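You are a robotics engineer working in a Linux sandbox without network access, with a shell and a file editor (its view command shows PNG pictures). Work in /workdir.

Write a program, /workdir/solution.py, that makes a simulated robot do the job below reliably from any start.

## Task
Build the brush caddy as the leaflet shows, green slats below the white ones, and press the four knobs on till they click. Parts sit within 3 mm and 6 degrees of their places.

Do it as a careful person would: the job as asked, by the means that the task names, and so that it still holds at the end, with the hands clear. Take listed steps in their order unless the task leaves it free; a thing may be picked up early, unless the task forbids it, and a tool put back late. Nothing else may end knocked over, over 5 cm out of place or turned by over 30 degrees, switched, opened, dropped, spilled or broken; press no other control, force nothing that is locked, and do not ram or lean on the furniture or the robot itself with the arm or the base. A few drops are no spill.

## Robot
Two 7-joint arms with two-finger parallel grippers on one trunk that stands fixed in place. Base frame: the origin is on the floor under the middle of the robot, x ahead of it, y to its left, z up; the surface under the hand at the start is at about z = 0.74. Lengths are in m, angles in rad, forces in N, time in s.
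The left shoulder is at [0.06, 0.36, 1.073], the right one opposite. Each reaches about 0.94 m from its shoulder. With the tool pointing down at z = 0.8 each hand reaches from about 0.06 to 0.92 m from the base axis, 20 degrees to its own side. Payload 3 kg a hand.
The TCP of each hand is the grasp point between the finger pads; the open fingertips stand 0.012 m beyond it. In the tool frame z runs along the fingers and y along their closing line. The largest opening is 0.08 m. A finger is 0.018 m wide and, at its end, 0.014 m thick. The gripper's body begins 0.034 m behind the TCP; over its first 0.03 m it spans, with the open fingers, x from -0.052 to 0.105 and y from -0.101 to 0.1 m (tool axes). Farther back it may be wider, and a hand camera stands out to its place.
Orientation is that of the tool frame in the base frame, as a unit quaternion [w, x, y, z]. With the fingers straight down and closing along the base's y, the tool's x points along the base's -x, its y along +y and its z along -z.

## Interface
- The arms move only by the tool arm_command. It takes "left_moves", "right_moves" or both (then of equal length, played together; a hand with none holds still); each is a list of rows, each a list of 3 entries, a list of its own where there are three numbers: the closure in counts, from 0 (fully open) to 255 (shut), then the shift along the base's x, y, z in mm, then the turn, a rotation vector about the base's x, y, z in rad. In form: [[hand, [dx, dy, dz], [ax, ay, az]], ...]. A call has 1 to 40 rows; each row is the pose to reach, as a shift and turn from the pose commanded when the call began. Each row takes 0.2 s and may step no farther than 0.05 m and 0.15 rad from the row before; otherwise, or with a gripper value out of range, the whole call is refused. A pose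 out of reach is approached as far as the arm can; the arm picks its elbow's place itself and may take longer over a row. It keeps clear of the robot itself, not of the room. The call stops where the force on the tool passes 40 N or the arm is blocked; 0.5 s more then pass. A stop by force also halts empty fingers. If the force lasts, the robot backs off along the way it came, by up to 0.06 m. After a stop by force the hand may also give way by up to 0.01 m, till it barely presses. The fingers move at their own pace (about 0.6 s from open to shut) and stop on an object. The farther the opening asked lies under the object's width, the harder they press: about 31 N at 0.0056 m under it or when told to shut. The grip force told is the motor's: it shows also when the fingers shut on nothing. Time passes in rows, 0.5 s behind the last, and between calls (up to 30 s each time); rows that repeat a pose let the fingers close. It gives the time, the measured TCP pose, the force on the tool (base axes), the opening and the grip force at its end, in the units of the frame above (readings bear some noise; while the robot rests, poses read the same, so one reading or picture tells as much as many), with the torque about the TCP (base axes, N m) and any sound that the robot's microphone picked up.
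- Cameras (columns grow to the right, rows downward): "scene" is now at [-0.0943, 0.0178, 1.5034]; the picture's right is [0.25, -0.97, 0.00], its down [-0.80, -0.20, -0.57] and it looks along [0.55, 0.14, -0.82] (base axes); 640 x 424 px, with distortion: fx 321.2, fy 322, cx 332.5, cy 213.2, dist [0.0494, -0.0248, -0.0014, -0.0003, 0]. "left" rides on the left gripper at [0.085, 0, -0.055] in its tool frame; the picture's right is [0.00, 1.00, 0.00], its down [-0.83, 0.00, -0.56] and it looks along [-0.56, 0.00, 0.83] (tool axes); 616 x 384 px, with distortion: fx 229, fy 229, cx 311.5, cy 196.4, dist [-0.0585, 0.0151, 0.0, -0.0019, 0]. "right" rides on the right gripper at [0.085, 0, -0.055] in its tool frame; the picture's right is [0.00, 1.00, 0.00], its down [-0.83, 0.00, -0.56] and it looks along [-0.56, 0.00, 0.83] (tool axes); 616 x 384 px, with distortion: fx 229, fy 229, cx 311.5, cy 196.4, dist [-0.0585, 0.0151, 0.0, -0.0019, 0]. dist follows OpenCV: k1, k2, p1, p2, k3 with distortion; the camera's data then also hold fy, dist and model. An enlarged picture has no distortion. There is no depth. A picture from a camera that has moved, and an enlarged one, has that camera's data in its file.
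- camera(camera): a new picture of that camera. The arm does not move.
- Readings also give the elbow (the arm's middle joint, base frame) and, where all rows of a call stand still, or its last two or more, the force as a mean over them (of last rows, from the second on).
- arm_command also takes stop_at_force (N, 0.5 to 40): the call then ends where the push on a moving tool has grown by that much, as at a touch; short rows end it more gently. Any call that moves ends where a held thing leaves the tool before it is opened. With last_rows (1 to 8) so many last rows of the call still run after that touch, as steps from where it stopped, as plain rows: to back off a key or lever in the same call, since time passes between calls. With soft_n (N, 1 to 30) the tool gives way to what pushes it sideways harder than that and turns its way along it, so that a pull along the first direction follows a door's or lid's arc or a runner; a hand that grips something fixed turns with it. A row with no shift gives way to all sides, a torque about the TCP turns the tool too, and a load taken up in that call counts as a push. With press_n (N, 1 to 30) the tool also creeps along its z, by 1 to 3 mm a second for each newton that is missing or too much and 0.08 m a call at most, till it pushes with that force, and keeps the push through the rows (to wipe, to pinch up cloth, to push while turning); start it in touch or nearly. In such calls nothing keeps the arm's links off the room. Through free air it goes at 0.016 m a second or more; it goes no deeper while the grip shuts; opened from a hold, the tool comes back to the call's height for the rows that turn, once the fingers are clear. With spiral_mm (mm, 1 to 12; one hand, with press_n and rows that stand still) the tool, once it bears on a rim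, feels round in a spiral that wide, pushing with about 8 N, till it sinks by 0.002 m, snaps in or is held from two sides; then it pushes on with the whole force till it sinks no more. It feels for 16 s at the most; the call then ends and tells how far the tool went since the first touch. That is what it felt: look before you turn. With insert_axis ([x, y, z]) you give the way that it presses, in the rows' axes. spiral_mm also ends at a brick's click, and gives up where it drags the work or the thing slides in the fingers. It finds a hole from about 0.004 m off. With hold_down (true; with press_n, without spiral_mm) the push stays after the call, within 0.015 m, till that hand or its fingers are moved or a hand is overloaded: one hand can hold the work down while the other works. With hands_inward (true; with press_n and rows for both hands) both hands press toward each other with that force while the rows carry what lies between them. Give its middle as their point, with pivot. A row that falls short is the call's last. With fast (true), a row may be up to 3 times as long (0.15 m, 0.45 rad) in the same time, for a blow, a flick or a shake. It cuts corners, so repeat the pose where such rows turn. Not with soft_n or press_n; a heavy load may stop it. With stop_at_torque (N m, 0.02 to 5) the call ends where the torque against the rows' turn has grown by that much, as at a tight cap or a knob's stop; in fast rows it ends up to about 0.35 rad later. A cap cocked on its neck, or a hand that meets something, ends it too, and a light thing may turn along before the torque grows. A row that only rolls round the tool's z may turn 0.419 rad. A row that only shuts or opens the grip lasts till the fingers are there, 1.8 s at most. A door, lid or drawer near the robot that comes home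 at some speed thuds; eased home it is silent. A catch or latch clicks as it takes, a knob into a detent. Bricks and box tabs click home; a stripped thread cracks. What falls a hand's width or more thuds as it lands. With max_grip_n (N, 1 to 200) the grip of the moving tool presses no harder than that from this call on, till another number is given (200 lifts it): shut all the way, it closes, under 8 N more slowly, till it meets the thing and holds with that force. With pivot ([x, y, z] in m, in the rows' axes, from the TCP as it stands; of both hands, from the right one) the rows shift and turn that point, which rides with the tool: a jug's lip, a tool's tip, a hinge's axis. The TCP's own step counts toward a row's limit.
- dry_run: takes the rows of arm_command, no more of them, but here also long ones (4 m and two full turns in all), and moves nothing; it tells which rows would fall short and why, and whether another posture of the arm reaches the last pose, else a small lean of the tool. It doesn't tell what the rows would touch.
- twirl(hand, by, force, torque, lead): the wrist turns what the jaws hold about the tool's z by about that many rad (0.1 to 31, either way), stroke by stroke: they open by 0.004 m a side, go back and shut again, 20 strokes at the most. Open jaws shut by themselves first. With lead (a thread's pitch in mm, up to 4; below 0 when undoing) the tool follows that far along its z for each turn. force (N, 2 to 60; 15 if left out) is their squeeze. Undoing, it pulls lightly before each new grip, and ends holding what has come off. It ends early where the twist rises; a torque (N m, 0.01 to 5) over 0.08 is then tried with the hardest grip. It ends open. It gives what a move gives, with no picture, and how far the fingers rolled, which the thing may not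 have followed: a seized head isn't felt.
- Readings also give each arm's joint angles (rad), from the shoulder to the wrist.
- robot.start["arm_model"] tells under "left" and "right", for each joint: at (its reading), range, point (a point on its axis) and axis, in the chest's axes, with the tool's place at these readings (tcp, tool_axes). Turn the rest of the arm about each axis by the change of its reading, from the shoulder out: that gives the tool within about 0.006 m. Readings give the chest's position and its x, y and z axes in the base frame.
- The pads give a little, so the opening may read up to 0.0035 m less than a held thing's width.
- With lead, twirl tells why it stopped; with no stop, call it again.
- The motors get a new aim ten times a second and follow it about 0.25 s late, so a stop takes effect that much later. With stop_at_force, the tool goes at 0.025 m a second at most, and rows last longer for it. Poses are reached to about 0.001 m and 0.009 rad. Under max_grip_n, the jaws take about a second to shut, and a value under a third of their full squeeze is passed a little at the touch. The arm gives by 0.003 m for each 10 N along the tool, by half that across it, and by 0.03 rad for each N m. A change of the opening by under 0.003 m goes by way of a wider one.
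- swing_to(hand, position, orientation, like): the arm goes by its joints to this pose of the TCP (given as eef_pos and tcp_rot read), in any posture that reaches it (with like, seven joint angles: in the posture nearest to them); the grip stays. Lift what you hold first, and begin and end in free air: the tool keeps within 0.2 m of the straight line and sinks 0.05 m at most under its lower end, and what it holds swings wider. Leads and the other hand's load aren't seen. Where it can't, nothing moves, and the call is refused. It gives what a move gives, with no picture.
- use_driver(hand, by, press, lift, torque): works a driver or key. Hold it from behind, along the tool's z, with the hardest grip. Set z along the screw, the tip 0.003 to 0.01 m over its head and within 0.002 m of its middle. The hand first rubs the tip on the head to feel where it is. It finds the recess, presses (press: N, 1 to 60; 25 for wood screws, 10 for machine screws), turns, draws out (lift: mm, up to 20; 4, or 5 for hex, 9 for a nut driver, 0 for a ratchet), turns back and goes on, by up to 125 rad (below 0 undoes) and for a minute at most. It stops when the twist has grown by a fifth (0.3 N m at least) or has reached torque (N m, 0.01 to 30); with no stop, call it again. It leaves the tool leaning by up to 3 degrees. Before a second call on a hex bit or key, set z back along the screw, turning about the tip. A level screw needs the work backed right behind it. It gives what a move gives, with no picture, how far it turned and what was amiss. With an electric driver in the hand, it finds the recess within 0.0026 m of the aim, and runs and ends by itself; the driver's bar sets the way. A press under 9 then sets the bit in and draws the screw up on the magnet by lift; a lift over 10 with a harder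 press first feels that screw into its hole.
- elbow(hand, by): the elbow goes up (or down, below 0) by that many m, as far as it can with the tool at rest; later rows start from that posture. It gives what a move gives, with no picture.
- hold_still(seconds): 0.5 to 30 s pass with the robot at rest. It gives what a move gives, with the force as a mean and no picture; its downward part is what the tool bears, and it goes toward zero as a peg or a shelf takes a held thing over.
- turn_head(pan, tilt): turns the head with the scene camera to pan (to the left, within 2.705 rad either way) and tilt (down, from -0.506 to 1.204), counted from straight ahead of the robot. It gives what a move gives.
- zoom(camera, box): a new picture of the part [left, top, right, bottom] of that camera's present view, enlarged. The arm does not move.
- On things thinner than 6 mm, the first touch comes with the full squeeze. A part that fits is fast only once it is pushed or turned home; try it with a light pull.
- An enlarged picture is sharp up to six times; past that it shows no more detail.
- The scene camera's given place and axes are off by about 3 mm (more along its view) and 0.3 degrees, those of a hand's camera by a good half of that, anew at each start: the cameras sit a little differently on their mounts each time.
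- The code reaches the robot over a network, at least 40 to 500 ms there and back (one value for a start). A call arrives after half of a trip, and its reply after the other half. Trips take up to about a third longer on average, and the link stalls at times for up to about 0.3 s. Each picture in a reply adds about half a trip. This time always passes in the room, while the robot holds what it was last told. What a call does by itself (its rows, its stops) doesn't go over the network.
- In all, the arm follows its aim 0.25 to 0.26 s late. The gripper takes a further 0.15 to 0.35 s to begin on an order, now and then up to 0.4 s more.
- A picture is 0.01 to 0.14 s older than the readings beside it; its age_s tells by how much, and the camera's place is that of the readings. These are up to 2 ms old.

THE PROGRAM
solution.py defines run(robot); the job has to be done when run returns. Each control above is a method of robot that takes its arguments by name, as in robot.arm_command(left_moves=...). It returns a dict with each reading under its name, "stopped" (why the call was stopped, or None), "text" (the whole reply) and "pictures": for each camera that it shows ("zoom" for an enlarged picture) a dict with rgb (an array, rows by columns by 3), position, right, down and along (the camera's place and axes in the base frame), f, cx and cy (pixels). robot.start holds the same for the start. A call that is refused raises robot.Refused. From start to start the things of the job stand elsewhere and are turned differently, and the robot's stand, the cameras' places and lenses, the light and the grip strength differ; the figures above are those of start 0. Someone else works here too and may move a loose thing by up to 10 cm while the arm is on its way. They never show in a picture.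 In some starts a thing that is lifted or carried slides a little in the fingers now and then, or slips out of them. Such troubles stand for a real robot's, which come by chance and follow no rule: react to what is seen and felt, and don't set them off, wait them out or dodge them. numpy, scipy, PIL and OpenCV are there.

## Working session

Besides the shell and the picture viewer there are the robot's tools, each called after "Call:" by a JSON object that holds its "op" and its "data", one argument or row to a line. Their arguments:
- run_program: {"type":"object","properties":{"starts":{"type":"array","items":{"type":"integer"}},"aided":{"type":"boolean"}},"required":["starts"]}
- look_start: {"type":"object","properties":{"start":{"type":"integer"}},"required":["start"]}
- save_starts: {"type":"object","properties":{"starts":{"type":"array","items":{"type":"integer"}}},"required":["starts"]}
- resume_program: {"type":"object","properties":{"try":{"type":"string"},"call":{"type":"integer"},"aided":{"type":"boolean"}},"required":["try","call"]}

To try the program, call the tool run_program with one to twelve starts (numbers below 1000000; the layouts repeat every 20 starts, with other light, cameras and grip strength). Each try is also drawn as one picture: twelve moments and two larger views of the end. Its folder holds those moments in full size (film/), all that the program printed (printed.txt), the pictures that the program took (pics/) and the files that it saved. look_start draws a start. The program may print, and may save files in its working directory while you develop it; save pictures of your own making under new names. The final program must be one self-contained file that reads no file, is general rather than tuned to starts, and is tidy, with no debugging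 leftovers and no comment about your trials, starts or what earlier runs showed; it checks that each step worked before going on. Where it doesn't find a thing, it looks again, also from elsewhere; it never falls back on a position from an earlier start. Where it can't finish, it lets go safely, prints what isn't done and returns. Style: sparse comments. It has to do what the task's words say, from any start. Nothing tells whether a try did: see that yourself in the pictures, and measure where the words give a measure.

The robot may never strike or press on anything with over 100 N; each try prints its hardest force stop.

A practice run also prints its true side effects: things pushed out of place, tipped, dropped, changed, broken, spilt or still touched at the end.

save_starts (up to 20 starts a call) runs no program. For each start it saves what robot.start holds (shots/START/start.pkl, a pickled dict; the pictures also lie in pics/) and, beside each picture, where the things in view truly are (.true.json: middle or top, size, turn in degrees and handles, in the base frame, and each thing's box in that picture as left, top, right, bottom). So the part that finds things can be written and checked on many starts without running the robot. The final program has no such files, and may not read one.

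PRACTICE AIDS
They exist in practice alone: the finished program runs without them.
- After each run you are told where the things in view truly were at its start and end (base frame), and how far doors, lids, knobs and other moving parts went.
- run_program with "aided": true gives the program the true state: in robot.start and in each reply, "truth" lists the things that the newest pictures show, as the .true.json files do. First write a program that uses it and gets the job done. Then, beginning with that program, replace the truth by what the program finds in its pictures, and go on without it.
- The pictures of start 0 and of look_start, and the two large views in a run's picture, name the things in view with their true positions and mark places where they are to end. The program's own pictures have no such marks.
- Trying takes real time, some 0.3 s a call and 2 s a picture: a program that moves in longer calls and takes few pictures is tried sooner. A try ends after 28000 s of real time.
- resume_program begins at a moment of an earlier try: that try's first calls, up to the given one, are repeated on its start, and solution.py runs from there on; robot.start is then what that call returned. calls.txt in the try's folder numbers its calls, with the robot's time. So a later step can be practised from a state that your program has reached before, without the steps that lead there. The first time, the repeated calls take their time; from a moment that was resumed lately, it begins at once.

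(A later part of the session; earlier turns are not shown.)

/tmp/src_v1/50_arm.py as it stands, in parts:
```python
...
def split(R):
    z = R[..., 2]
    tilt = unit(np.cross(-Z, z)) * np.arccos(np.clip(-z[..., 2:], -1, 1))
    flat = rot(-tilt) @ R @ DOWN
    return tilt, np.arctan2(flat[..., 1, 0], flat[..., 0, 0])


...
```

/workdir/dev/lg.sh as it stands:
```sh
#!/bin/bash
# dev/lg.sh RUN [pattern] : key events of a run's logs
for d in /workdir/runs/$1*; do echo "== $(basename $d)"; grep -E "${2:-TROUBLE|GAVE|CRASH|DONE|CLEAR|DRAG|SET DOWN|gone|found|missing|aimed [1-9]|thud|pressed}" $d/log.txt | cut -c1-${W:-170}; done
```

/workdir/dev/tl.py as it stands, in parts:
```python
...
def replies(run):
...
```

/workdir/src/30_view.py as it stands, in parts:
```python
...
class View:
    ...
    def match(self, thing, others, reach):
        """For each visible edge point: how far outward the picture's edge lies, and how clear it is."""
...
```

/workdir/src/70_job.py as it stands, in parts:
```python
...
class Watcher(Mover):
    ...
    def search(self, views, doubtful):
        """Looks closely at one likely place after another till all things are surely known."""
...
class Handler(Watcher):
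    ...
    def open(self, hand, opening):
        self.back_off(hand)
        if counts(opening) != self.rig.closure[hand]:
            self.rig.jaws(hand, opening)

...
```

```bash
cd /workdir; grep -n "" runs/022_start123/log.txt | tail -75 | cut -c1-190
```

```text
123:  366.4 c192 p49   swing left [ 0.3  -0.29  0.89] off 1.84 0.23 dq 0.03
124:  369.2 c193 p49   swing left [0.3  0.11 1.  ] off 1.53 0.29 dq 0.01
125:  370.7 c194 p49   swing left [0.4  0.21 0.96] off 1.05 0.23 dq 0.04
126:  371.9 c196 p50   caddy d[ 0.9 -0.1 -0. ] r[-0.  -0.   0.2] 0.89 1.00
127:  371.9 c196 p50   held 1 d[0.1 0.5 0.2] r[0.1 0.  0. ] 0.90 0.90 
128:  375.0 c199 p51   caddy d[ 0.1 -0.  -0. ] r[-0.   0.  -0.2] 0.88 1.00
129:  375.0 c199 p51   held 1 d[0.1 0.5 0.2] r[0.1 0.  0. ] 0.89 0.89 
130:  376.4 c200 p51   aimed 0 d[ 0.1 -0.2  0.2] r[ 0.1  0.  -0.2]
131:  380.7 c202 p51    > arm_command {'soft_n': 30, 'stop_at_force': 4} row 37 (left hand): the force on the tool changed by as much as  | None [[0.3, 1.0, 0.4]]
132:  388.9 c202 p51   down -0.41 of 0.00 [0.3 1.  0.4] [-0.01 -0.02  0.02] 
133:  394.8 c206 p52   caddy d[-0.3 -0.1  0. ] r[-0.  -0.   0.3] 0.90 1.00
134:  394.8 c206 p52   seated d[-0.4 -0.5  0.6] r[-0.3 -0.1 -0.1] 0.87
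135:  394.8 c206 p52 PLAN green long slat [0.47 0.39 0.77] 2.74 ['l664']
136:  399.3 c208 p52   swing left [0.48 0.38 0.9 ] off 1.41 0.10 dq 0.00
137:  400.6 c209 p52   swing left [0.48 0.38 0.82] off 1.98 0.32 dq 0.03
138:  401.8 c211 p53   spot green long slat 0.99 0.99 d[-0.5  1.4  0. ] r[ 0.   0.  -0.1]
139:  401.8 c211 p53     beside rack d[0.5 0.8 0. ] r[ 0.  -0.  -0.1]
140:  407.4 c214 p54   spot green long slat 0.99 0.98 d[-0.1 -0.3  0. ] r[-0. -0.  0.]
141:  408.9 c215 p54   closed 11.50 [-0.4  0.3  0.7] d[-0.2 -0.3  0.5] r[ 0.1  0.  -0.1]
142:  411.0 c216 p54  ON (0.1, ['l0'], array([  0., -58.,  33.]))
143:  413.0 c217 p54   swing left [0.47 0.41 0.95] off 1.84 0.00 dq 0.04
144:  418.8 c219 p54 INJECT green long slat [0.41 0.11 0.9 ] hazard 1.00 16 18
145:  420.3 c220 p54 TROUBLE the green long slat slipped out of the left hand 
146:  422.8 c221 p54   swing left [0.28 0.56 1.12] off 1.18 0.45 dq 0.02
147:  424.6 c222 p54   swing left [0.38 0.44 1.09] off 1.52 0.21 dq 0.00
148:  428.5 c225 p55   swing left [0.64 0.44 1.09] off 1.65 0.24 dq 0.04
149:  432.2 c228 p56   swing left [0.64 0.16 1.09] off 1.08 0.24 dq 0.00
150:  436.8 c231 p57   swing left [0.38 0.16 1.09] off 1.15 0.22 dq 0.02
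151:  441.0 c234 p58   swing left [0.28 0.56 1.12] off 1.36 0.18 dq 0.02
152:  443.5 c235 p58   swing right [ 0.38 -0.44  1.09] off 1.74 0.19 dq 0.01
153:  447.3 c238 p59   swing right [ 0.64 -0.44  1.09] off 0.86 0.14 dq 0.04
154:  450.4 c241 p60   swing right [ 0.64 -0.16  1.09] off 1.45 0.12 dq 0.01
155:  455.0 c244 p61   swing right [ 0.38 -0.16  1.09] off 0.52 0.11 dq 0.02
156:  456.2 c246 p62   caddy d[ 0.5 -1.3  0. ] r[-0. -0. -0.] 0.73 0.91
157:  460.8 c247 p62   swing right [ 0.28 -0.56  1.12] off 1.31 0.31 dq 0.02
158:  463.9 c248 p62   swing left [0.43 0.13 0.95] off 0.89 0.37 dq 0.03
159:  468.1 c251 p63   swing left [0.37 0.16 0.94] off 1.26 0.21 dq 0.03
160:  472.4 c254 p64   swing left [0.39 0.1  0.95] off 1.00 0.24 dq 0.03
161:  473.5 c256 p65   found [array([0.41, 0.11, 0.9 ])] green long slat [0.4  0.11 0.8 ] [-0.36 -0.02  0.93] 0.80;
162:  473.5 c256 p65   missing []
163:  473.5 c256 p65 SHIFT green long slat [0.4  0.11 0.8 ] 0.09
164:  480.1 c257 p65   swing left [0.28 0.56 1.12] off 1.35 0.11 dq 0.02
165:  483.3 c259 p65   swing right [ 0.5 -0.4  1.1] off 0.52 0.28 dq 0.00
166:  485.9 c260 p65   swing right [0.4  0.11 0.86] off 0.39 0.15 dq 0.02
167:  487.0 c262 p66   spot green long slat 0.94 0.98 d[ 1.3 -0.5  0.5] r[ 0.1  0.  -0.1]
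168:  492.9 c265 p67   spot green long slat 0.90 0.98 d[ 0.6 -0.2  0.2] r[ 0.   0.  -0.1]
169:  494.4 c266 p67   closed 11.60 [ 0.3 -0.3  0.5] d[-0.5 -0.3  0.4] r[0.1 0.  0.2]
170:  499.9 c267 p67  ON (4.0, ['r0'], array([ 0., 58., 33.]))
171:  501.5 c268 p67   swing right [0.52 0.11 0.95] off 0.59 0.52 dq 0.05
172:  502.6 c269 p67   swing right [0.52 0.11 0.91] off 0.22 0.32 dq 0.02
173:  503.8 c271 p68   caddy d[0.6 0.4 0. ] r[ 0.  -0.   0.3] 0.03 0.18
174:  503.8 c271 p68   caddy d[2.4 3.3 0. ] r[ 0. -0.  2.] 0.05 0.19
175:  503.8 c271 p68 TROUBLE the caddy is not where it was 
176:  503.8 c271 p68 SET DOWN green long slat [0.58 0.11 0.76]
177:  506.0 c272 p68   swing right [0.58 0.09 0.93] off 1.04 0.27 dq 0.00
178:  507.2 c273 p68   swing right [0.58 0.09 0.8 ] off 14.61 1.48 dq 0.03
179:  507.2 c273 p68 TROUBLE the right hand did not get through 
180:  507.2 c273 p68 SET DOWN green long slat [0.58 0.11 0.76]
181:  508.6 c274 p68   swing right [0.58 0.09 0.8 ] off 14.48 1.58 dq 0.02
182:  508.6 c274 p68 TROUBLE the right hand did not get through 
183:  508.6 c274 p68 SET DOWN green long slat [0.58 0.11 0.76]
184:  510.2 c275 p68   swing right [0.58 0.09 0.8 ] off 14.35 1.58 dq 0.02
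185:  510.2 c275 p68 TROUBLE the right hand did not get through 
186:  510.2 c275 p68 SET DOWN green long slat [0.58 0.11 0.76]
187:  511.7 c276 p68   swing right [0.58 0.09 0.8 ] off 14.35 1.58 dq 0.02
188:  511.7 c276 p68 TROUBLE the right hand did not get through 
189:  511.7 c276 p68 SET DOWN green long slat [0.58 0.11 0.76]
190:  513.1 c277 p68   swing right [0.58 0.09 0.8 ] off 14.26 1.59 dq 0.02
191:  513.1 c277 p68 TROUBLE the right hand did not get through 
192:  513.1 c277 p68 GAVE UP the right hand did not get through
193:  513.1 c277 p68 SET DOWN green long slat [0.58 0.11 0.76]
194:  514.6 c278 p68   swing right [0.58 0.09 0.8 ] off 14.14 1.43 dq 0.02
195:  515.9 c279 p68   swing right [0.63 0.11 0.9 ] off 1.19 0.23 dq 0.02
196:  518.5 c280 p68   swing right [ 0.5 -0.4  1.1] off 0.64 0.50 dq 0.02
197:  520.4 c281 p68   swing right [ 0.28 -0.56  1.12] off 0.73 0.21 dq 0.02
```

View /workdir/runs/022_start123/film.png

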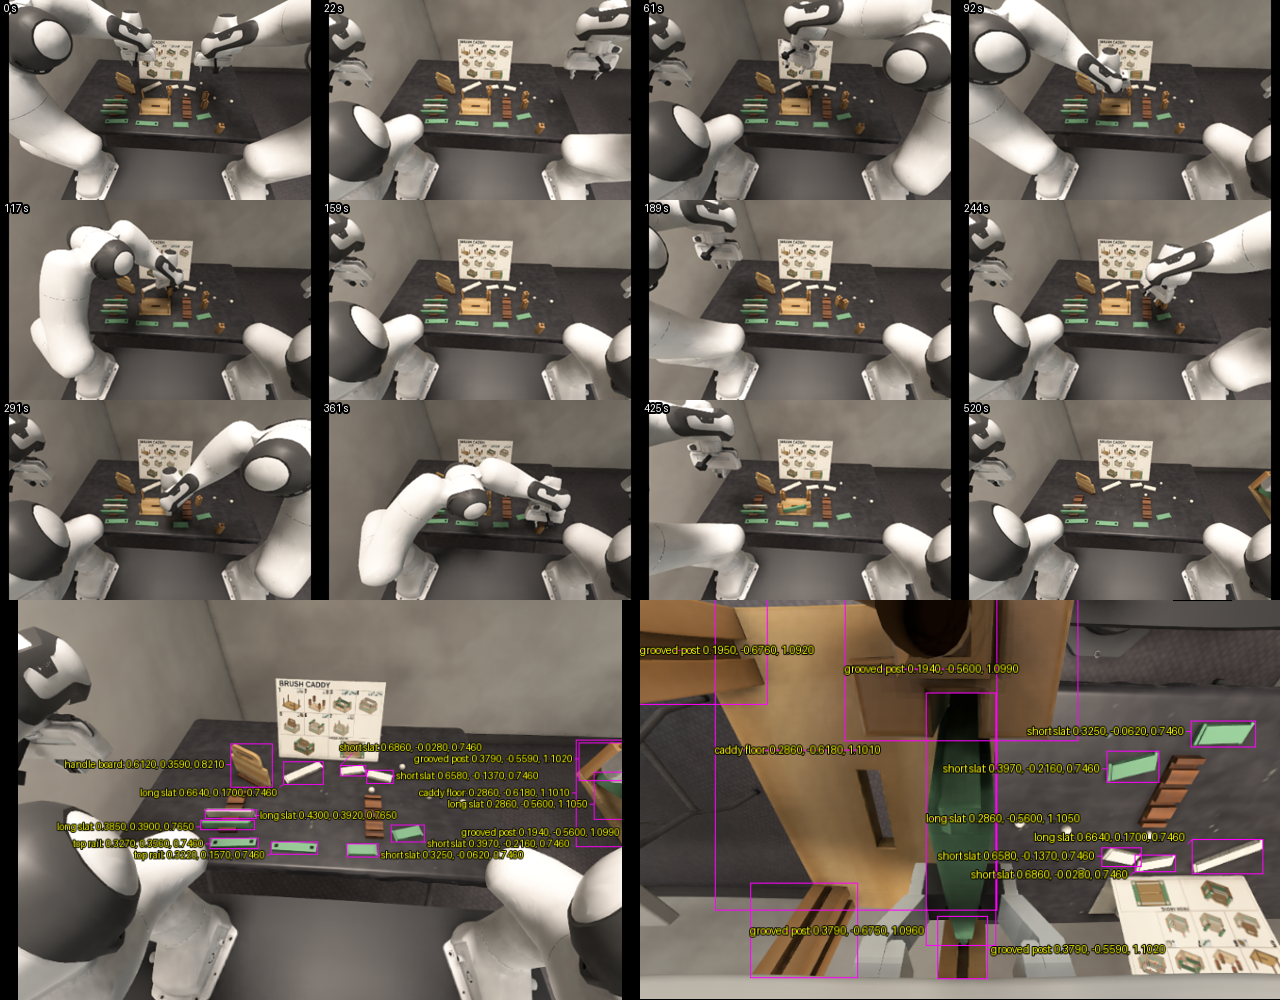

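```bash
cd /workdir; export OMP_NUM_THREADS=1; cat dev/show2.py; cat dev/hooks.py; grep -n "^26[5-9]\|^27[0-3]" runs/022_start123/replies.txt | cut -c1-700
```

```text
# python3 dev/show2.py scale cols RUN:n[r|c] ...   (r raw, c classes)
exec(open('/workdir/dev/tl.py').read())
ims=[]; C={}
for a in sys.argv[3:]:
    run,n=a.split(':'); S=C.setdefault(run,None) or C.__setitem__(run,shots(run)) or C[run]
    v,things=restore(S[int(n.rstrip('rc'))]); k=float(sys.argv[1])*616/v.size[0]
    im=cv2.resize(classim(v),None,fx=k,fy=k) if n[-1]=='c' else draw(v,things,[] if n[-1]=='r' else None,k)
    cv2.putText(im,a,(4,16),0,.5,(255,255,0),1); ims.append(im)
save('show',ims,int(sys.argv[2]))
import pickle, time, traceback
np.set_printoptions(precision=2, suppress=True, linewidth=200, legacy="1.25")
_J = []
_N = dict(calls=0, pics=0)
def note(*a):
    f = lambda x: f"{x:.2f}" if isinstance(x, float) else str(x)
    with open('log.txt', 'a') as o:
        o.write(f"{_J[0].rig.read['clock']:7.1f} c{_N['calls']} p{_N['pics']} " + ' '.join(map(f, a)) + '\n')
def delta(A, B):
    D = inv(A) @ B
    return f"d{(D[:3, 3] / MM).round(1)} r{(rotvec(D[:3, :3]) / DEG).round(1)}"
def state(job):
    idx = lambda t: job.things.index(t) if t in job.things else None
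    return dict(things=[(t.shape.name, t.colour, t.T.copy()) for t in job.things], mounts=dict(job.rig.mounts), bias=dict(job.rig.bias),
                closure=dict(job.rig.closure), slots=[idx(s.thing) for st in job.steps for s in st], calls=_N['calls'],
                held={h: (idx(t), G) for h, (t, G) in job.held.items()},
                read={k: v for k, v in job.rig.read.items() if k not in ('pictures', 'truth')})
class _Spy:
    def __init__(s, robot):
        s.r, s.start, s.Refused = robot, robot.start, robot.Refused
    def __getattr__(s, k):
        def call(**kw):
            r = getattr(s.r, k)(**kw)
            _N['calls'] += 1
            if k == 'zoom':
                _N['pics'] += 1
                p = dict(r['pictures']['zoom']); p['rgb'] = cv2.imencode('.jpg', p['rgb'], [1, 95])[1]
                with open('shots.pkl', 'ab') as o:
                    pickle.dump(dict(state(_J[0]), pic=p, hand=kw['camera'], n=_N['pics']), o)
            elif r.get('stopped') or r.get('heard'):
                note('   >', k, {a: b for a, b in kw.items() if 'moves' not in a}, (r.get('stopped') or '')[11:75], '|', r.get('heard'), [r.get(h + '_wrist_force') for h in HANDS if h + '_moves' in kw])
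            with open('replies.txt', 'a') as o:
                o.write(f"#{_N['calls']} {k} {({a: (len(b) if 'moves' in a else b) for a, b in kw.items()})}\n{r['text']}\n")
            return r
        return call
_init = Job.__init__
def _spied(self, robot):
    _J[:] = [self]
    _init(self, _Spy(robot))
Job.__init__ = _spied
_run = run
def run(robot):
    try:
        _run(robot)
    except Exception:
        note("CRASH", traceback.format_exc()); print("CRASH", traceback.format_exc()[-300:])
```

```bash
cd /workdir; python3 - <<'E'
import re
t=open('runs/022_start123/replies.txt').read().split('\n#')
for b in t:
    m=re.match(r'#?(\d+) (\S+) (.*)',b)
    n=int(m[1])
    if 260<=n<=274 or 212<=n<=218:
        f=lambda k:(re.search(k+r': (.*)',b) or [0,''])[1]
        h='right' if n>250 else 'left'
        print(n,m[2],m[3][:60] if m[2]=='arm_command' else '',f(h+'_eef_pos'),f(h+'_wrist_force'),f(h+'_torque'))
E
W=150 dev/lg.sh 022_start12[56] 'INJECT|TROUBLE|GAVE|CRASH|DONE|SHIFT|SHOVE|UNDO|adopted|SET DOWN|  found|orient' | tail -70
```

```text
212 arm_command {'left_moves': 18, 'soft_n': 30, 'stop_at_force': 6} [0.4762, 0.3846, 0.7801] [-0.1, -0.6, 0.4] [0.0, -0.03, 0.03]
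213 hold_still  [0.4762, 0.3847, 0.7801] [0.2, 0.4, 0.1] [-0.01, -0.02, 0.02]
214 zoom    
215 arm_command {'left_moves': 1} [0.4762, 0.3847, 0.7801] [-0.4, 0.3, 0.7] [-0.02, 0.0, 0.0]
216 arm_command {'left_moves': 7, 'soft_n': 30, 'stop_at_force': 12} [0.4758, 0.3844, 0.8104] [0.0, 0.1, -1.5] [0.01, -0.03, -0.04]
217 swing_to  [0.4747, 0.4069, 0.945] [-1.4, -0.1, 0.1] [-0.04, 0.03, 0.0]
218 arm_command {'left_moves': 18, 'fast': True} [0.4051, 0.1244, 0.9136] [-0.5, -0.7, -0.8] [0.04, 0.01, -0.02]
260 swing_to  [0.4045, 0.1081, 0.8631] [0.3, -0.4, -0.6] [-0.02, 0.04, -0.04]
261 hold_still  [0.4045, 0.108, 0.8631] [-0.1, 0.0, 0.0] [0.01, 0.0, 0.01]
262 zoom    
263 arm_command {'right_moves': 19, 'soft_n': 30, 'stop_at_force': 6} [0.4044, 0.1095, 0.8186] [0.8, 0.0, -0.6] [-0.02, 0.0, 0.02]
264 hold_still  [0.4044, 0.1095, 0.8187] [0.2, 0.4, 0.1] [-0.01, 0.01, 0.01]
265 zoom    
266 arm_command {'right_moves': 1} [0.4044, 0.1095, 0.8187] [0.3, -0.3, 0.5] [-0.02, -0.01, -0.03]
267 arm_command {'right_moves': 24, 'soft_n': 30, 'stop_at_force': 12} [0.4039, 0.1092, 0.9386] [-0.1, -0.2, -3.6] [0.0, 0.21, 0.01]
268 swing_to  [0.521, 0.1065, 0.9518] [-0.6, 0.9, -4.5] [-0.1, 0.15, -0.02]
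269 swing_to  [0.5205, 0.1063, 0.9119] [0.2, 0.2, -4.6] [-0.09, 0.17, -0.03]
270 hold_still  [0.5205, 0.1062, 0.9119] [-1.2, 0.0, -4.1] [-0.06, 0.19, 0.01]
271 zoom    
272 swing_to  [0.5765, 0.0945, 0.9341] [-0.5, -0.4, -4.7] [-0.1, 0.21, 0.0]
273 swing_to  [0.5804, 0.0969, 0.8185] [0.2, -0.4, 17.7] [-0.06, -0.2, -0.01]
274 swing_to  [0.5802, 0.097, 0.8184] [-0.6, 0.4, 18.3] [0.0, -0.28, 0.06]
  546.3 c243 p58   found [array([0.29, 0.32, 0.99])] green long slat [0.29 0.32 0.75] [-0.  1.  0.] 0.74;
  999.3 c455 p98 TROUBLE the white short slat slipped out of the left hand 
 1066.9 c492 p109   found [array([ 0.61, -0.05,  0.78])] white short slat [ 0.61 -0.05  0.75] [-0.  1.  0.] 0.75;
 1316.2 c604 p130 INJECT white long slat [0.24 0.27 0.85] hazard 0.00 0 7
 1317.8 c605 p130 TROUBLE the white long slat slipped out of the right hand 
 1388.3 c642 p141   found [array([0.24, 0.27, 0.85])] white long slat [0.23 0.27 0.75] [ 0.  1. -0.] 0.69;
 1950.0 c901 p190 INJECT knob [ 0.33 -0.28  0.86] hazard 0.00 3 7
 1951.5 c902 p190 TROUBLE the knob slipped out of the right hand 
 2018.7 c937 p201   found [array([ 0.33, -0.28,  0.86])] knob [ 0.33 -0.28  0.75] [0. 0. 1.] 0.69;
 2046.2 c946 p204   orient 0.0 0.91 [-0.23 -0.11  0.97] [ 333.6  -284.2   749.37]
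 2131.5 c986 p212 INJECT knob [ 0.34 -0.06  0.87] hazard 0.00 5 15
 2133.3 c987 p212 TROUBLE the knob slipped out of the right hand 
 2196.2 c1022 p223   found [array([ 0.34, -0.06,  0.87])]
 2220.9 c1032 p226   found [array([0.45, 0.11, 0.8 ])]
 2277.5 c1057 p231 TROUBLE there is no way to take a knob 
 2345.0 c1093 p242   found [array([ 0.34, -0.06,  0.87])]
 2365.7 c1100 p244   found [array([0.14, 0.47, 0.74])]
 2388.9 c1110 p247   found [array([0.45, 0.11, 0.8 ])]
 2415.1 c1120 p250   found [array([ 0.71, -0.24,  0.74])]
 2415.1 c1120 p250 TROUBLE there is no way to take a knob 
 2483.6 c1155 p261   found [array([ 0.34, -0.06,  0.87])]
 2508.9 c1165 p264   found [array([0.45, 0.11, 0.8 ])]
 2508.9 c1165 p264 TROUBLE there is no way to take a knob 
 2579.3 c1200 p275   found [array([ 0.34, -0.06,  0.87])]
 2600.0 c1207 p277   found [array([0.14, 0.41, 0.74])]
 2623.4 c1217 p280   found [array([0.45, 0.11, 0.8 ])]
 2623.4 c1217 p280 TROUBLE there is no way to take a knob 
 2693.8 c1252 p291   found [array([ 0.34, -0.06,  0.87])]
 2714.3 c1259 p293   found [array([0.14, 0.4 , 0.74])]
 2737.7 c1269 p296   found [array([0.45, 0.11, 0.8 ])]
 2737.7 c1269 p296 TROUBLE there is no way to take a knob 
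 2809.2 c1304 p307   found [array([ 0.34, -0.06,  0.87])]
 2834.3 c1314 p310   found [array([0.45, 0.11, 0.8 ])]
 2834.3 c1314 p310 TROUBLE there is no way to take a knob 
 2905.6 c1349 p321   found [array([ 0.34, -0.06,  0.87])]
 2926.5 c1356 p323   found [array([0.14, 0.45, 0.74])]
 2950.2 c1366 p326   found [array([0.45, 0.11, 0.8 ])]
 2950.2 c1366 p326 TROUBLE there is no way to take a knob 
 2950.2 c1366 p326 GAVE UP there is no way to take a knob
== 022_start126
  484.5 c252 p58 INJECT green short slat [0.43 0.08 0.95] hazard 0.00 3 7
  485.8 c253 p58 TROUBLE the green short slat slipped out of the left hand 
  540.8 c289 p69   found [array([0.43, 0.08, 0.95])] green short slat [0.47 0.12 0.75] [-0.  1.  0.] 0.76;
  781.8 c417 p95 INJECT white long slat [0.48 0.2  0.92] hazard 0.00 0 10
  783.1 c418 p95 TROUBLE the white long slat slipped out of the left hand 
  835.8 c454 p106   found [array([0.48, 0.2 , 0.92])] top rail [0.46 0.21 0.75] [0. 0. 1.] 0.80; white long slat [0.49 0.24 0.76] [0.06 0.99 0.08] 0.6
  947.5 c508 p117 INJECT white short slat [ 0.47 -0.19  0.86] hazard 0.00 4 18
  948.8 c509 p117 TROUBLE the white short slat slipped out of the right hand 
 1000.1 c544 p128   found [array([ 0.47, -0.19,  0.86])] white short slat [ 0.49 -0.27  0.75] [0. 1. 0.] 0.75;
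 1353.3 c727 p164 INJECT knob [0.68 0.07 0.89] hazard 1.00 1 6
 1354.6 c728 p164 TROUBLE the knob slipped out of the right hand 
 1412.2 c765 p175   found [array([0.68, 0.07, 0.89])] knob [ 0.61 -0.12  0.77] [ 0. -0.  1.] 0.69;
 1434.3 c775 p178   orient 0.19594419 0.40 [-0.    0.45  0.89] [ 607.51 -122.46  760.04]
 1558.5 c850 p193 SHIFT knob [ 0.61 -0.12  0.76] 1000000.00
 1584.5 c862 p195 TROUBLE the grip on the knob failed 
 1643.5 c898 p206   found [array([ 0.61, -0.12,  0.76])] knob [ 0.6  -0.11  0.75] [-0.  0.  1.] 0.68;
 1659.1 c905 p208   orient 1.7793849 0.99 [ 0.07  0.48 -0.87] [ 602.8  -106.1   752.82]
 1659.1 c905 p208 SHIFT knob [ 0.6  -0.11  0.75] 1000000.00
 1659.1 c905 p208 TROUBLE the knob lies in the caddy out of reach 
 1697.5 c931 p216 SHIFT knob [ 0.6  -0.11  0.75] 1000000.00
 1697.5 c931 p216 TROUBLE the knob lies in the caddy out of reach 
 1735.2 c957 p224 SHIFT knob [ 0.6  -0.11  0.75] 1000000.00
 1735.2 c957 p224 TROUBLE the knob lies in the caddy out of reach 
 1775.7 c983 p232 SHIFT knob [ 0.6  -0.11  0.75] 1000000.00
 1775.7 c983 p232 TROUBLE the knob lies in the caddy out of reach 
 1814.4 c1009 p240 SHIFT knob [ 0.6  -0.11  0.75] 1000000.00
 1814.4 c1009 p240 TROUBLE the knob lies in the caddy out of reach 
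 1854.0 c1035 p248 SHIFT knob [ 0.6  -0.11  0.75] 1000000.00
 1854.0 c1035 p248 TROUBLE the knob lies in the caddy out of reach 
 1854.0 c1035 p248 GAVE UP the knob lies in the caddy out of reach
```

```bash
cd /workdir; W=135 dev/lg.sh 022_start12[12478] 'INJECT|TROUBLE|GAVE|CRASH|DONE|SHIFT|SHOVE|UNDO|adopted|SET DOWN|orient|calibrated' | cut -c1-135; for s in 1 2 4 5 6 7 8; do echo -n "12$s: "; grep -c snap runs/022_start12$s/replies.txt; done
```

```text
== 022_start121
   91.2 c52 p16 calibrated [0.88, 0.86, 0.87, 0.9, 0.82, 0.78, 0.89, 0.92] d[ 0.7  0.8 -5.8] r[ 0.3  0.1 -0.2] d[ 1.1  0.7 -1.1] r[0.  
  177.3 c98 p25 INJECT post [ 0.58 -0.03  0.93] hazard 1.00 14 23
  178.5 c99 p25 TROUBLE the post slipped out of the left hand 
  465.2 c263 p64 TROUBLE the post did not settle in its place 
  496.6 c289 p72 SHIFT post [0.68 0.17 0.79] 1.47
  953.6 c533 p123 INJECT white long slat [0.74 0.31 0.95] hazard 0.07 1 15
  954.8 c534 p123 TROUBLE the white long slat slipped out of the left hand 
 1681.7 c970 p212 DONE
== 022_start122
   99.5 c52 p16 calibrated [0.72, 0.84, 0.83, 0.91, 0.85, 0.88, 0.72, 0.86] d[-0.3 -0.7  1.2] r[0.3 0.1 0.1] d[1.4 1.7 3.3] r[-0.  -0. 
  219.0 c119 p30 INJECT post [0.46 0.06 0.97] hazard 0.00 8 10
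  220.2 c120 p30 TROUBLE the post slipped out of the right hand 
  351.7 c198 p49 INJECT post [0.48 0.08 1.04] hazard 0.10 1 11
  352.9 c199 p49 TROUBLE the post slipped out of the right hand 
  630.3 c359 p85 INJECT green short slat [ 0.43 -0.02  0.88] hazard 0.00 8 15
  631.4 c360 p85 TROUBLE the green short slat slipped out of the right hand 
  946.4 c545 p127 INJECT white long slat [0.47 0.11 0.9 ] hazard 0.00 2 9
  947.6 c546 p127 TROUBLE the white long slat slipped out of the right hand 
 1139.6 c657 p155 TROUBLE the white short slat is not where it was 
 1212.1 c703 p169   orient 0.013416648 0.95 [-0.27 -0.28  0.92] [ 838.12 -255.25  749.64]
 1318.3 c760 p181 INJECT handle board [0.63 0.05 0.85] hazard 1.00 17 21
 1319.3 c761 p181 TROUBLE the handle board slipped out of the left hand 
 1405.7 c807 p195 SHIFT handle board [0.58 0.05 0.84] 0.00
 1418.2 c812 p196 SHIFT handle board [0.58 0.05 0.84] 0.00
 1426.4 c816 p198 TROUBLE the handle board is not where it was 
 1511.5 c865 p212   orient 0.0 0.95 [ 0.   -0.42  0.91] [ 838.02 -255.05  749.77]
 1511.5 c865 p212 SHIFT handle board [0.59 0.05 0.84] 3.00
 1666.1 c951 p229 INJECT top rail [ 0.49 -0.14  0.86] hazard 0.00 3 17
 1667.1 c952 p229 TROUBLE the top rail slipped out of the left hand 
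 1878.2 c1081 p258 INJECT knob [ 0.58 -0.29  0.84] hazard 0.00 1 6
 1879.4 c1082 p258 TROUBLE the knob slipped out of the right hand 
 1949.0 c1126 p272   orient 0.72060746 0.97 [-0.48 -0.86 -0.17] [ 563.12 -302.58  752.71]
 2058.0 c1194 p287 DONE
== 022_start124
  102.3 c51 p16 calibrated [0.87, 0.9, 0.9, 0.92, 0.85, 0.67, 0.92, 0.87] d[0.9 2.5 0.8] r[ 0.2 -0.  -0. ] d[1.3 1.5 1.5] r[ 0.  -0.1  
  300.3 c145 p36 INJECT post [ 0.4  -0.08  0.92] hazard 1.00 9 11
  301.8 c146 p36 TROUBLE the post slipped out of the right hand 
  512.9 c249 p59    > swing_to {'hand': 'right', 'position': [0.2555694502608492, -0.10783972174890238, 0.9596893557962644], 'orientati
  517.1 c250 p59 TROUBLE the green long slat slipped out of the right hand 
  808.9 c398 p94 TROUBLE the green long slat did not slide as it should 
  969.6 c485 p114 TROUBLE the green long slat is not where it was 
 1255.4 c625 p145 INJECT white long slat [0.35 0.06 0.97] hazard 0.00 12 17
 1256.9 c626 p145 TROUBLE the white long slat slipped out of the left hand 
 1454.3 c720 p168 INJECT white short slat [ 0.54 -0.27  1.  ] hazard 0.00 3 18
 1455.8 c721 p168 TROUBLE the white short slat slipped out of the left hand 
 1666.1 c828 p194 INJECT white short slat [0.41 0.2  0.94] hazard 0.00 2 5
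 1667.5 c829 p194 TROUBLE the white short slat slipped out of the left hand 
 1934.3 c961 p226 INJECT top rail [ 0.34 -0.14  0.87] hazard 0.00 1 7
 1935.5 c962 p226 TROUBLE the top rail slipped out of the left hand 
 2181.9 c1091 p254 INJECT knob [ 0.42 -0.3   0.87] hazard 0.00 0 11
 2183.4 c1092 p254 TROUBLE the knob slipped out of the right hand 
 2282.5 c1142 p270   orient 0.033587813 0.43 [ 0.33 -0.31  0.89] [ 163.86 -232.21  821.62]
 2394.9 c1205 p282 TROUBLE the knob is not where it was 
 2480.5 c1250 p296   orient 1.4645407 0.91 [-0.04  0.04 -1.  ] [ 375.58 -340.54  752.3 ]
 2503.3 c1261 p298 INJECT knob [ 0.38 -0.34  0.86] hazard 0.00 4 6
 2504.8 c1262 p298 TROUBLE the knob slipped out of the right hand 
 2585.3 c1306 p312   orient 0.006178081 0.90 [0.25 0.23 0.94] [ 349.49 -305.53  749.65]
 2627.7 c1330 p317 DONE
== 022_start127
   97.6 c52 p16 calibrated [0.89, 0.88, 0.87, 0.87, 0.74, 0.88, 0.86, 0.88] d[-0.7  1.  -3.2] r[-0.1 -0.   0.2] d[-1.4  1.6 -2.1] r[ 0.
   97.6 c52 p16 SHIFT white long slat [0.52 0.37 0.77] 8.53
  116.6 c61 p18 SET DOWN white long slat [0.4  0.03 0.76]
  356.6 c188 p43 INJECT green long slat [0.38 0.35 0.89] hazard 0.00 3 7
  357.6 c189 p43 TROUBLE the green long slat slipped out of the left hand 
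  600.2 c321 p74 INJECT green short slat [ 0.62 -0.06  0.96] hazard 0.00 4 7
  601.6 c322 p74 TROUBLE the green short slat slipped out of the right hand 
 1200.2 c651 p148 INJECT top rail [0.3  0.24 0.86] hazard 0.00 1 8
 1201.5 c652 p148 TROUBLE the top rail slipped out of the left hand 
 1369.8 c753 p171 INJECT knob [ 0.51 -0.4   0.84] hazard 0.16 0 6
 1371.0 c754 p171 TROUBLE the knob slipped out of the right hand 
 1444.7 c798 p185   orient 0.0 0.85 [-0.39 -0.3   0.87] [ 510.76 -405.69  750.28]
 1570.7 c874 p200 DONE
== 022_start128
   97.7 c52 p16 calibrated [0.9, 0.91, 0.92, 0.9, 0.85, 0.82, 0.75, 0.9] d[ 4.5  1.4 -1.9] r[0.  0.1 0.1] d[-1.2  1.9 -0.5] r[-0.   0. 
  944.1 c493 p107 INJECT handle board [0.64 0.12 0.93] hazard 0.00 3 7
  945.4 c494 p107 TROUBLE the handle board slipped out of the left hand 
 1277.8 c681 p146 INJECT knob [0.34 0.05 0.85] hazard 0.04 0 9
 1279.1 c682 p146 TROUBLE the knob slipped out of the left hand 
 1357.3 c727 p160   orient 0.0 0.99 [0.39 0.06 0.92] [349.42  50.32 749.13]
 1441.1 c779 p170 DONE
121: 4
122: 4
124: 4
125: 3
126: 3
127: 4
128: 4
```

```bash
cd /workdir; python3 - <<'E'
import re,glob,numpy as np,collections
D=collections.defaultdict(list); R=[]
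for f in glob.glob('runs/02[12]_*/replies.txt'):
    e=[]
    for b in open(f).read().split('\n#'):
        m=re.match(r'#?(\d+) (\S+) (.*)',b)
        if m[2]!='hold_still': continue
        for h in ('left','right'):
            g=lambda k:eval(re.search(h+'_'+k+r': (.*)',b)[1])
            k=round(g('grip_width')*1000/3)*3 if g('gripper_force')>10 else 0
            D[k].append(g('wrist_force')[2])
            if k==0: e.append(g('wrist_force')[2])
    R.append((round(np.mean(e),2),round(np.std(e),2)))
for k,v in sorted(D.items()): print(k,len(v),np.mean(v).round(2),np.std(v).round(2),np.percentile(v,[0,1,5,50,95,100]).round(1))
print([(float(a),float(b)) for a,b in R])
E
grep -h "slipped" -B1 runs/0{17,18,19,20,21,22}_*/log.txt | grep -v INJECT | grep -B1 slipped | grep -v "^--" | awk '/TROUBLE/{if(p!~/TROUBLE/ && p!="")print substr(p,1,130) " => " $6,$7,$8; p=$0; next}{p=$0}' | head -30; cat dev/xlib.py | head -30; cat dev/build.py
```

```text
0 5075 -0.0 0.5 [-1.8 -1.2 -0.8  0.   0.8  2.6]
12 399 -0.35 0.63 [-4.1 -1.9 -1.5 -0.3  0.6  1.5]
18 2 -1.35 0.25 [-1.6 -1.6 -1.6 -1.4 -1.1 -1.1]
21 46 -0.07 0.52 [-1.3 -1.3 -0.8 -0.1  0.7  0.8]
24 71 -0.01 0.54 [-1.1 -1.1 -0.8  0.   0.8  1.1]
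30 197 -0.38 0.5 [-1.5 -1.3 -1.1 -0.4  0.4  1.1]
33 140 -0.21 0.47 [-1.4 -1.  -0.9 -0.2  0.6  1. ]
36 18 -0.26 0.46 [-1.1 -1.1 -0.9 -0.4  0.5  0.5]
[(-0.02, 0.49), (0.01, 0.53), (-0.01, 0.47), (-0.02, 0.53), (0.01, 0.5), (0.03, 0.48), (-0.01, 0.5), (0.0, 0.5), (0.04, 0.51), (0.0, 0.51), (-0.03, 0.5), (-0.02, 0.5), (-0.05, 0.51), (-0.02, 0.52), (-0.04, 0.5), (0.02, 0.47)]
  483.1 c226 p56    > arm_command {'soft_n': 30, 'stop_at_force': 12} row 7 (right hand): the held thing left the tool; the comman => green short slat
  700.3 c369 p89    > arm_command {} row 8 (left hand): the held thing left the tool; the commanded p | None [[-0.9, -0.7, -0.1]] => green short slat
  168.7 c87 p25    > swing_to {'hand': 'left', 'position': [0.5706290581125163, 0.10215781787307246, 1.0765967054114571], 'orienta => post slipped out
 1604.0 c911 p219    > arm_command {'soft_n': 30, 'stop_at_force': 12} row 7 (right hand): the held thing left the tool; the comma => handle board slipped
  312.4 c147 p36   closed 29.90 [-0.6 -0.7  0.4] d[-0.9 -0.  -0. ] r[-0.1 -0.3  0.2] => post slipped out
 1318.4 c785 p182    > arm_command {'soft_n': 30, 'stop_at_force': 12} row 14 (right hand): the held thing left the tool; the comm => top rail slipped
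 1312.0 c784 p188    > arm_command {'soft_n': 30, 'stop_at_force': 12} row 7 (left hand): the held thing left the tool; the comman => white short slat
  646.8 c360 p77   meeting [0.32] [ 0.34 -0.    0.89] => green short slat
  222.2 c120 p31    > swing_to {'hand': 'right', 'position': [0.32674661939297317, 0.0017596793560107349, 0.9560641245336094], 'or => post slipped out
  512.9 c249 p59    > swing_to {'hand': 'right', 'position': [0.2555694502608492, -0.10783972174890238, 0.9596893557962644], 'orie => green long slat
  995.1 c454 p98    > arm_command {'soft_n': 30, 'stop_at_force': 12} row 8 (left hand): the held thing left the tool; the command => white short slat
import numpy as np, pickle, time
from PIL import Image
from scipy.spatial.transform import Rotation as Rot
DOWN=np.array([[-1.,0,0],[0,1,0],[0,0,-1]])
def Rz(a): return Rot.from_rotvec([0,0,a]).as_matrix()
def Ry(a): return Rot.from_rotvec([0,a,0]).as_matrix()
def Rx(a): return Rot.from_rotvec([a,0,0]).as_matrix()
def qm(q): return Rot.from_quat([q[1],q[2],q[3],q[0]]).as_matrix()
def mq(R):
    q=Rot.from_matrix(R).as_quat(); return [float(q[3]),float(q[0]),float(q[1]),float(q[2])]
CAM=np.array([0.085,0,-0.055])
class X:
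    def __init__(s,robot):
        s.robot=robot; s.r=robot.start; s.g={'left':0,'right':0}; s.n=0
    def pose(s,h): return np.array(s.r[h+'_eef_pos']),qm(s.r[h+'_tcp_rot'])
    def move(s,h,p=None,R=None,g=None,step=0.04,hold=0,**kw):
        p0,R0=s.pose(h)
        p=p0 if p is None else np.array(p,float); R=R0 if R is None else R
        if g is not None: s.g[h]=g
        d=p-p0; w=Rot.from_matrix(R@R0.T).as_rotvec()
        n=int(max(1,np.ceil(np.linalg.norm(d)/step),np.ceil(np.linalg.norm(w)/0.14)))
        rows=[[s.g[h],list(map(float,d*1000*min(i,n)/n)),list(map(float,w*min(i,n)/n))] for i in range(1,n+1+hold)]
        s.r=s.robot.arm_command(**{h+'_moves':rows},**kw)
        p1,R1=s.pose(h)
        print('move',h,'t',s.r['clock'],'err',np.round((p1-p)*1000,1),np.round(Rot.from_matrix(R1@R.T).as_rotvec(),3),'F',s.r[h+'_wrist_force'],'w',s.r[h+'_grip_width'],s.r['stopped'])
        return s.r
    def save(s,name,r):
        p=list(r['pictures'].values())[0]
        Image.fromarray(p['rgb']).save(name+'.png')
        pickle.dump({'pic':p,'read':{k:v for k,v in r.items() if k!='pictures'},'last':{k:v for k,v in s.r.items() if k!='pictures'}},open(name+'.pkl','wb'))
import sys,glob,re
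src=''.join(open(f).read() for f in sorted(glob.glob('/workdir/src/*.py')))
if sys.argv[1:]==['final']:
    src=''.join(l for l in src.splitlines(True) if not l.lstrip().startswith(('note(','DEBUG')))
else:
    src+='\n\n'+open('/workdir/dev/hooks.py').read()+''.join('\n\n'+open(f).read() for f in sys.argv[1:])
open('/workdir/solution.py','w').write(src); compile(src,'solution.py','exec'); print(len(src.splitlines()),'lines')
```

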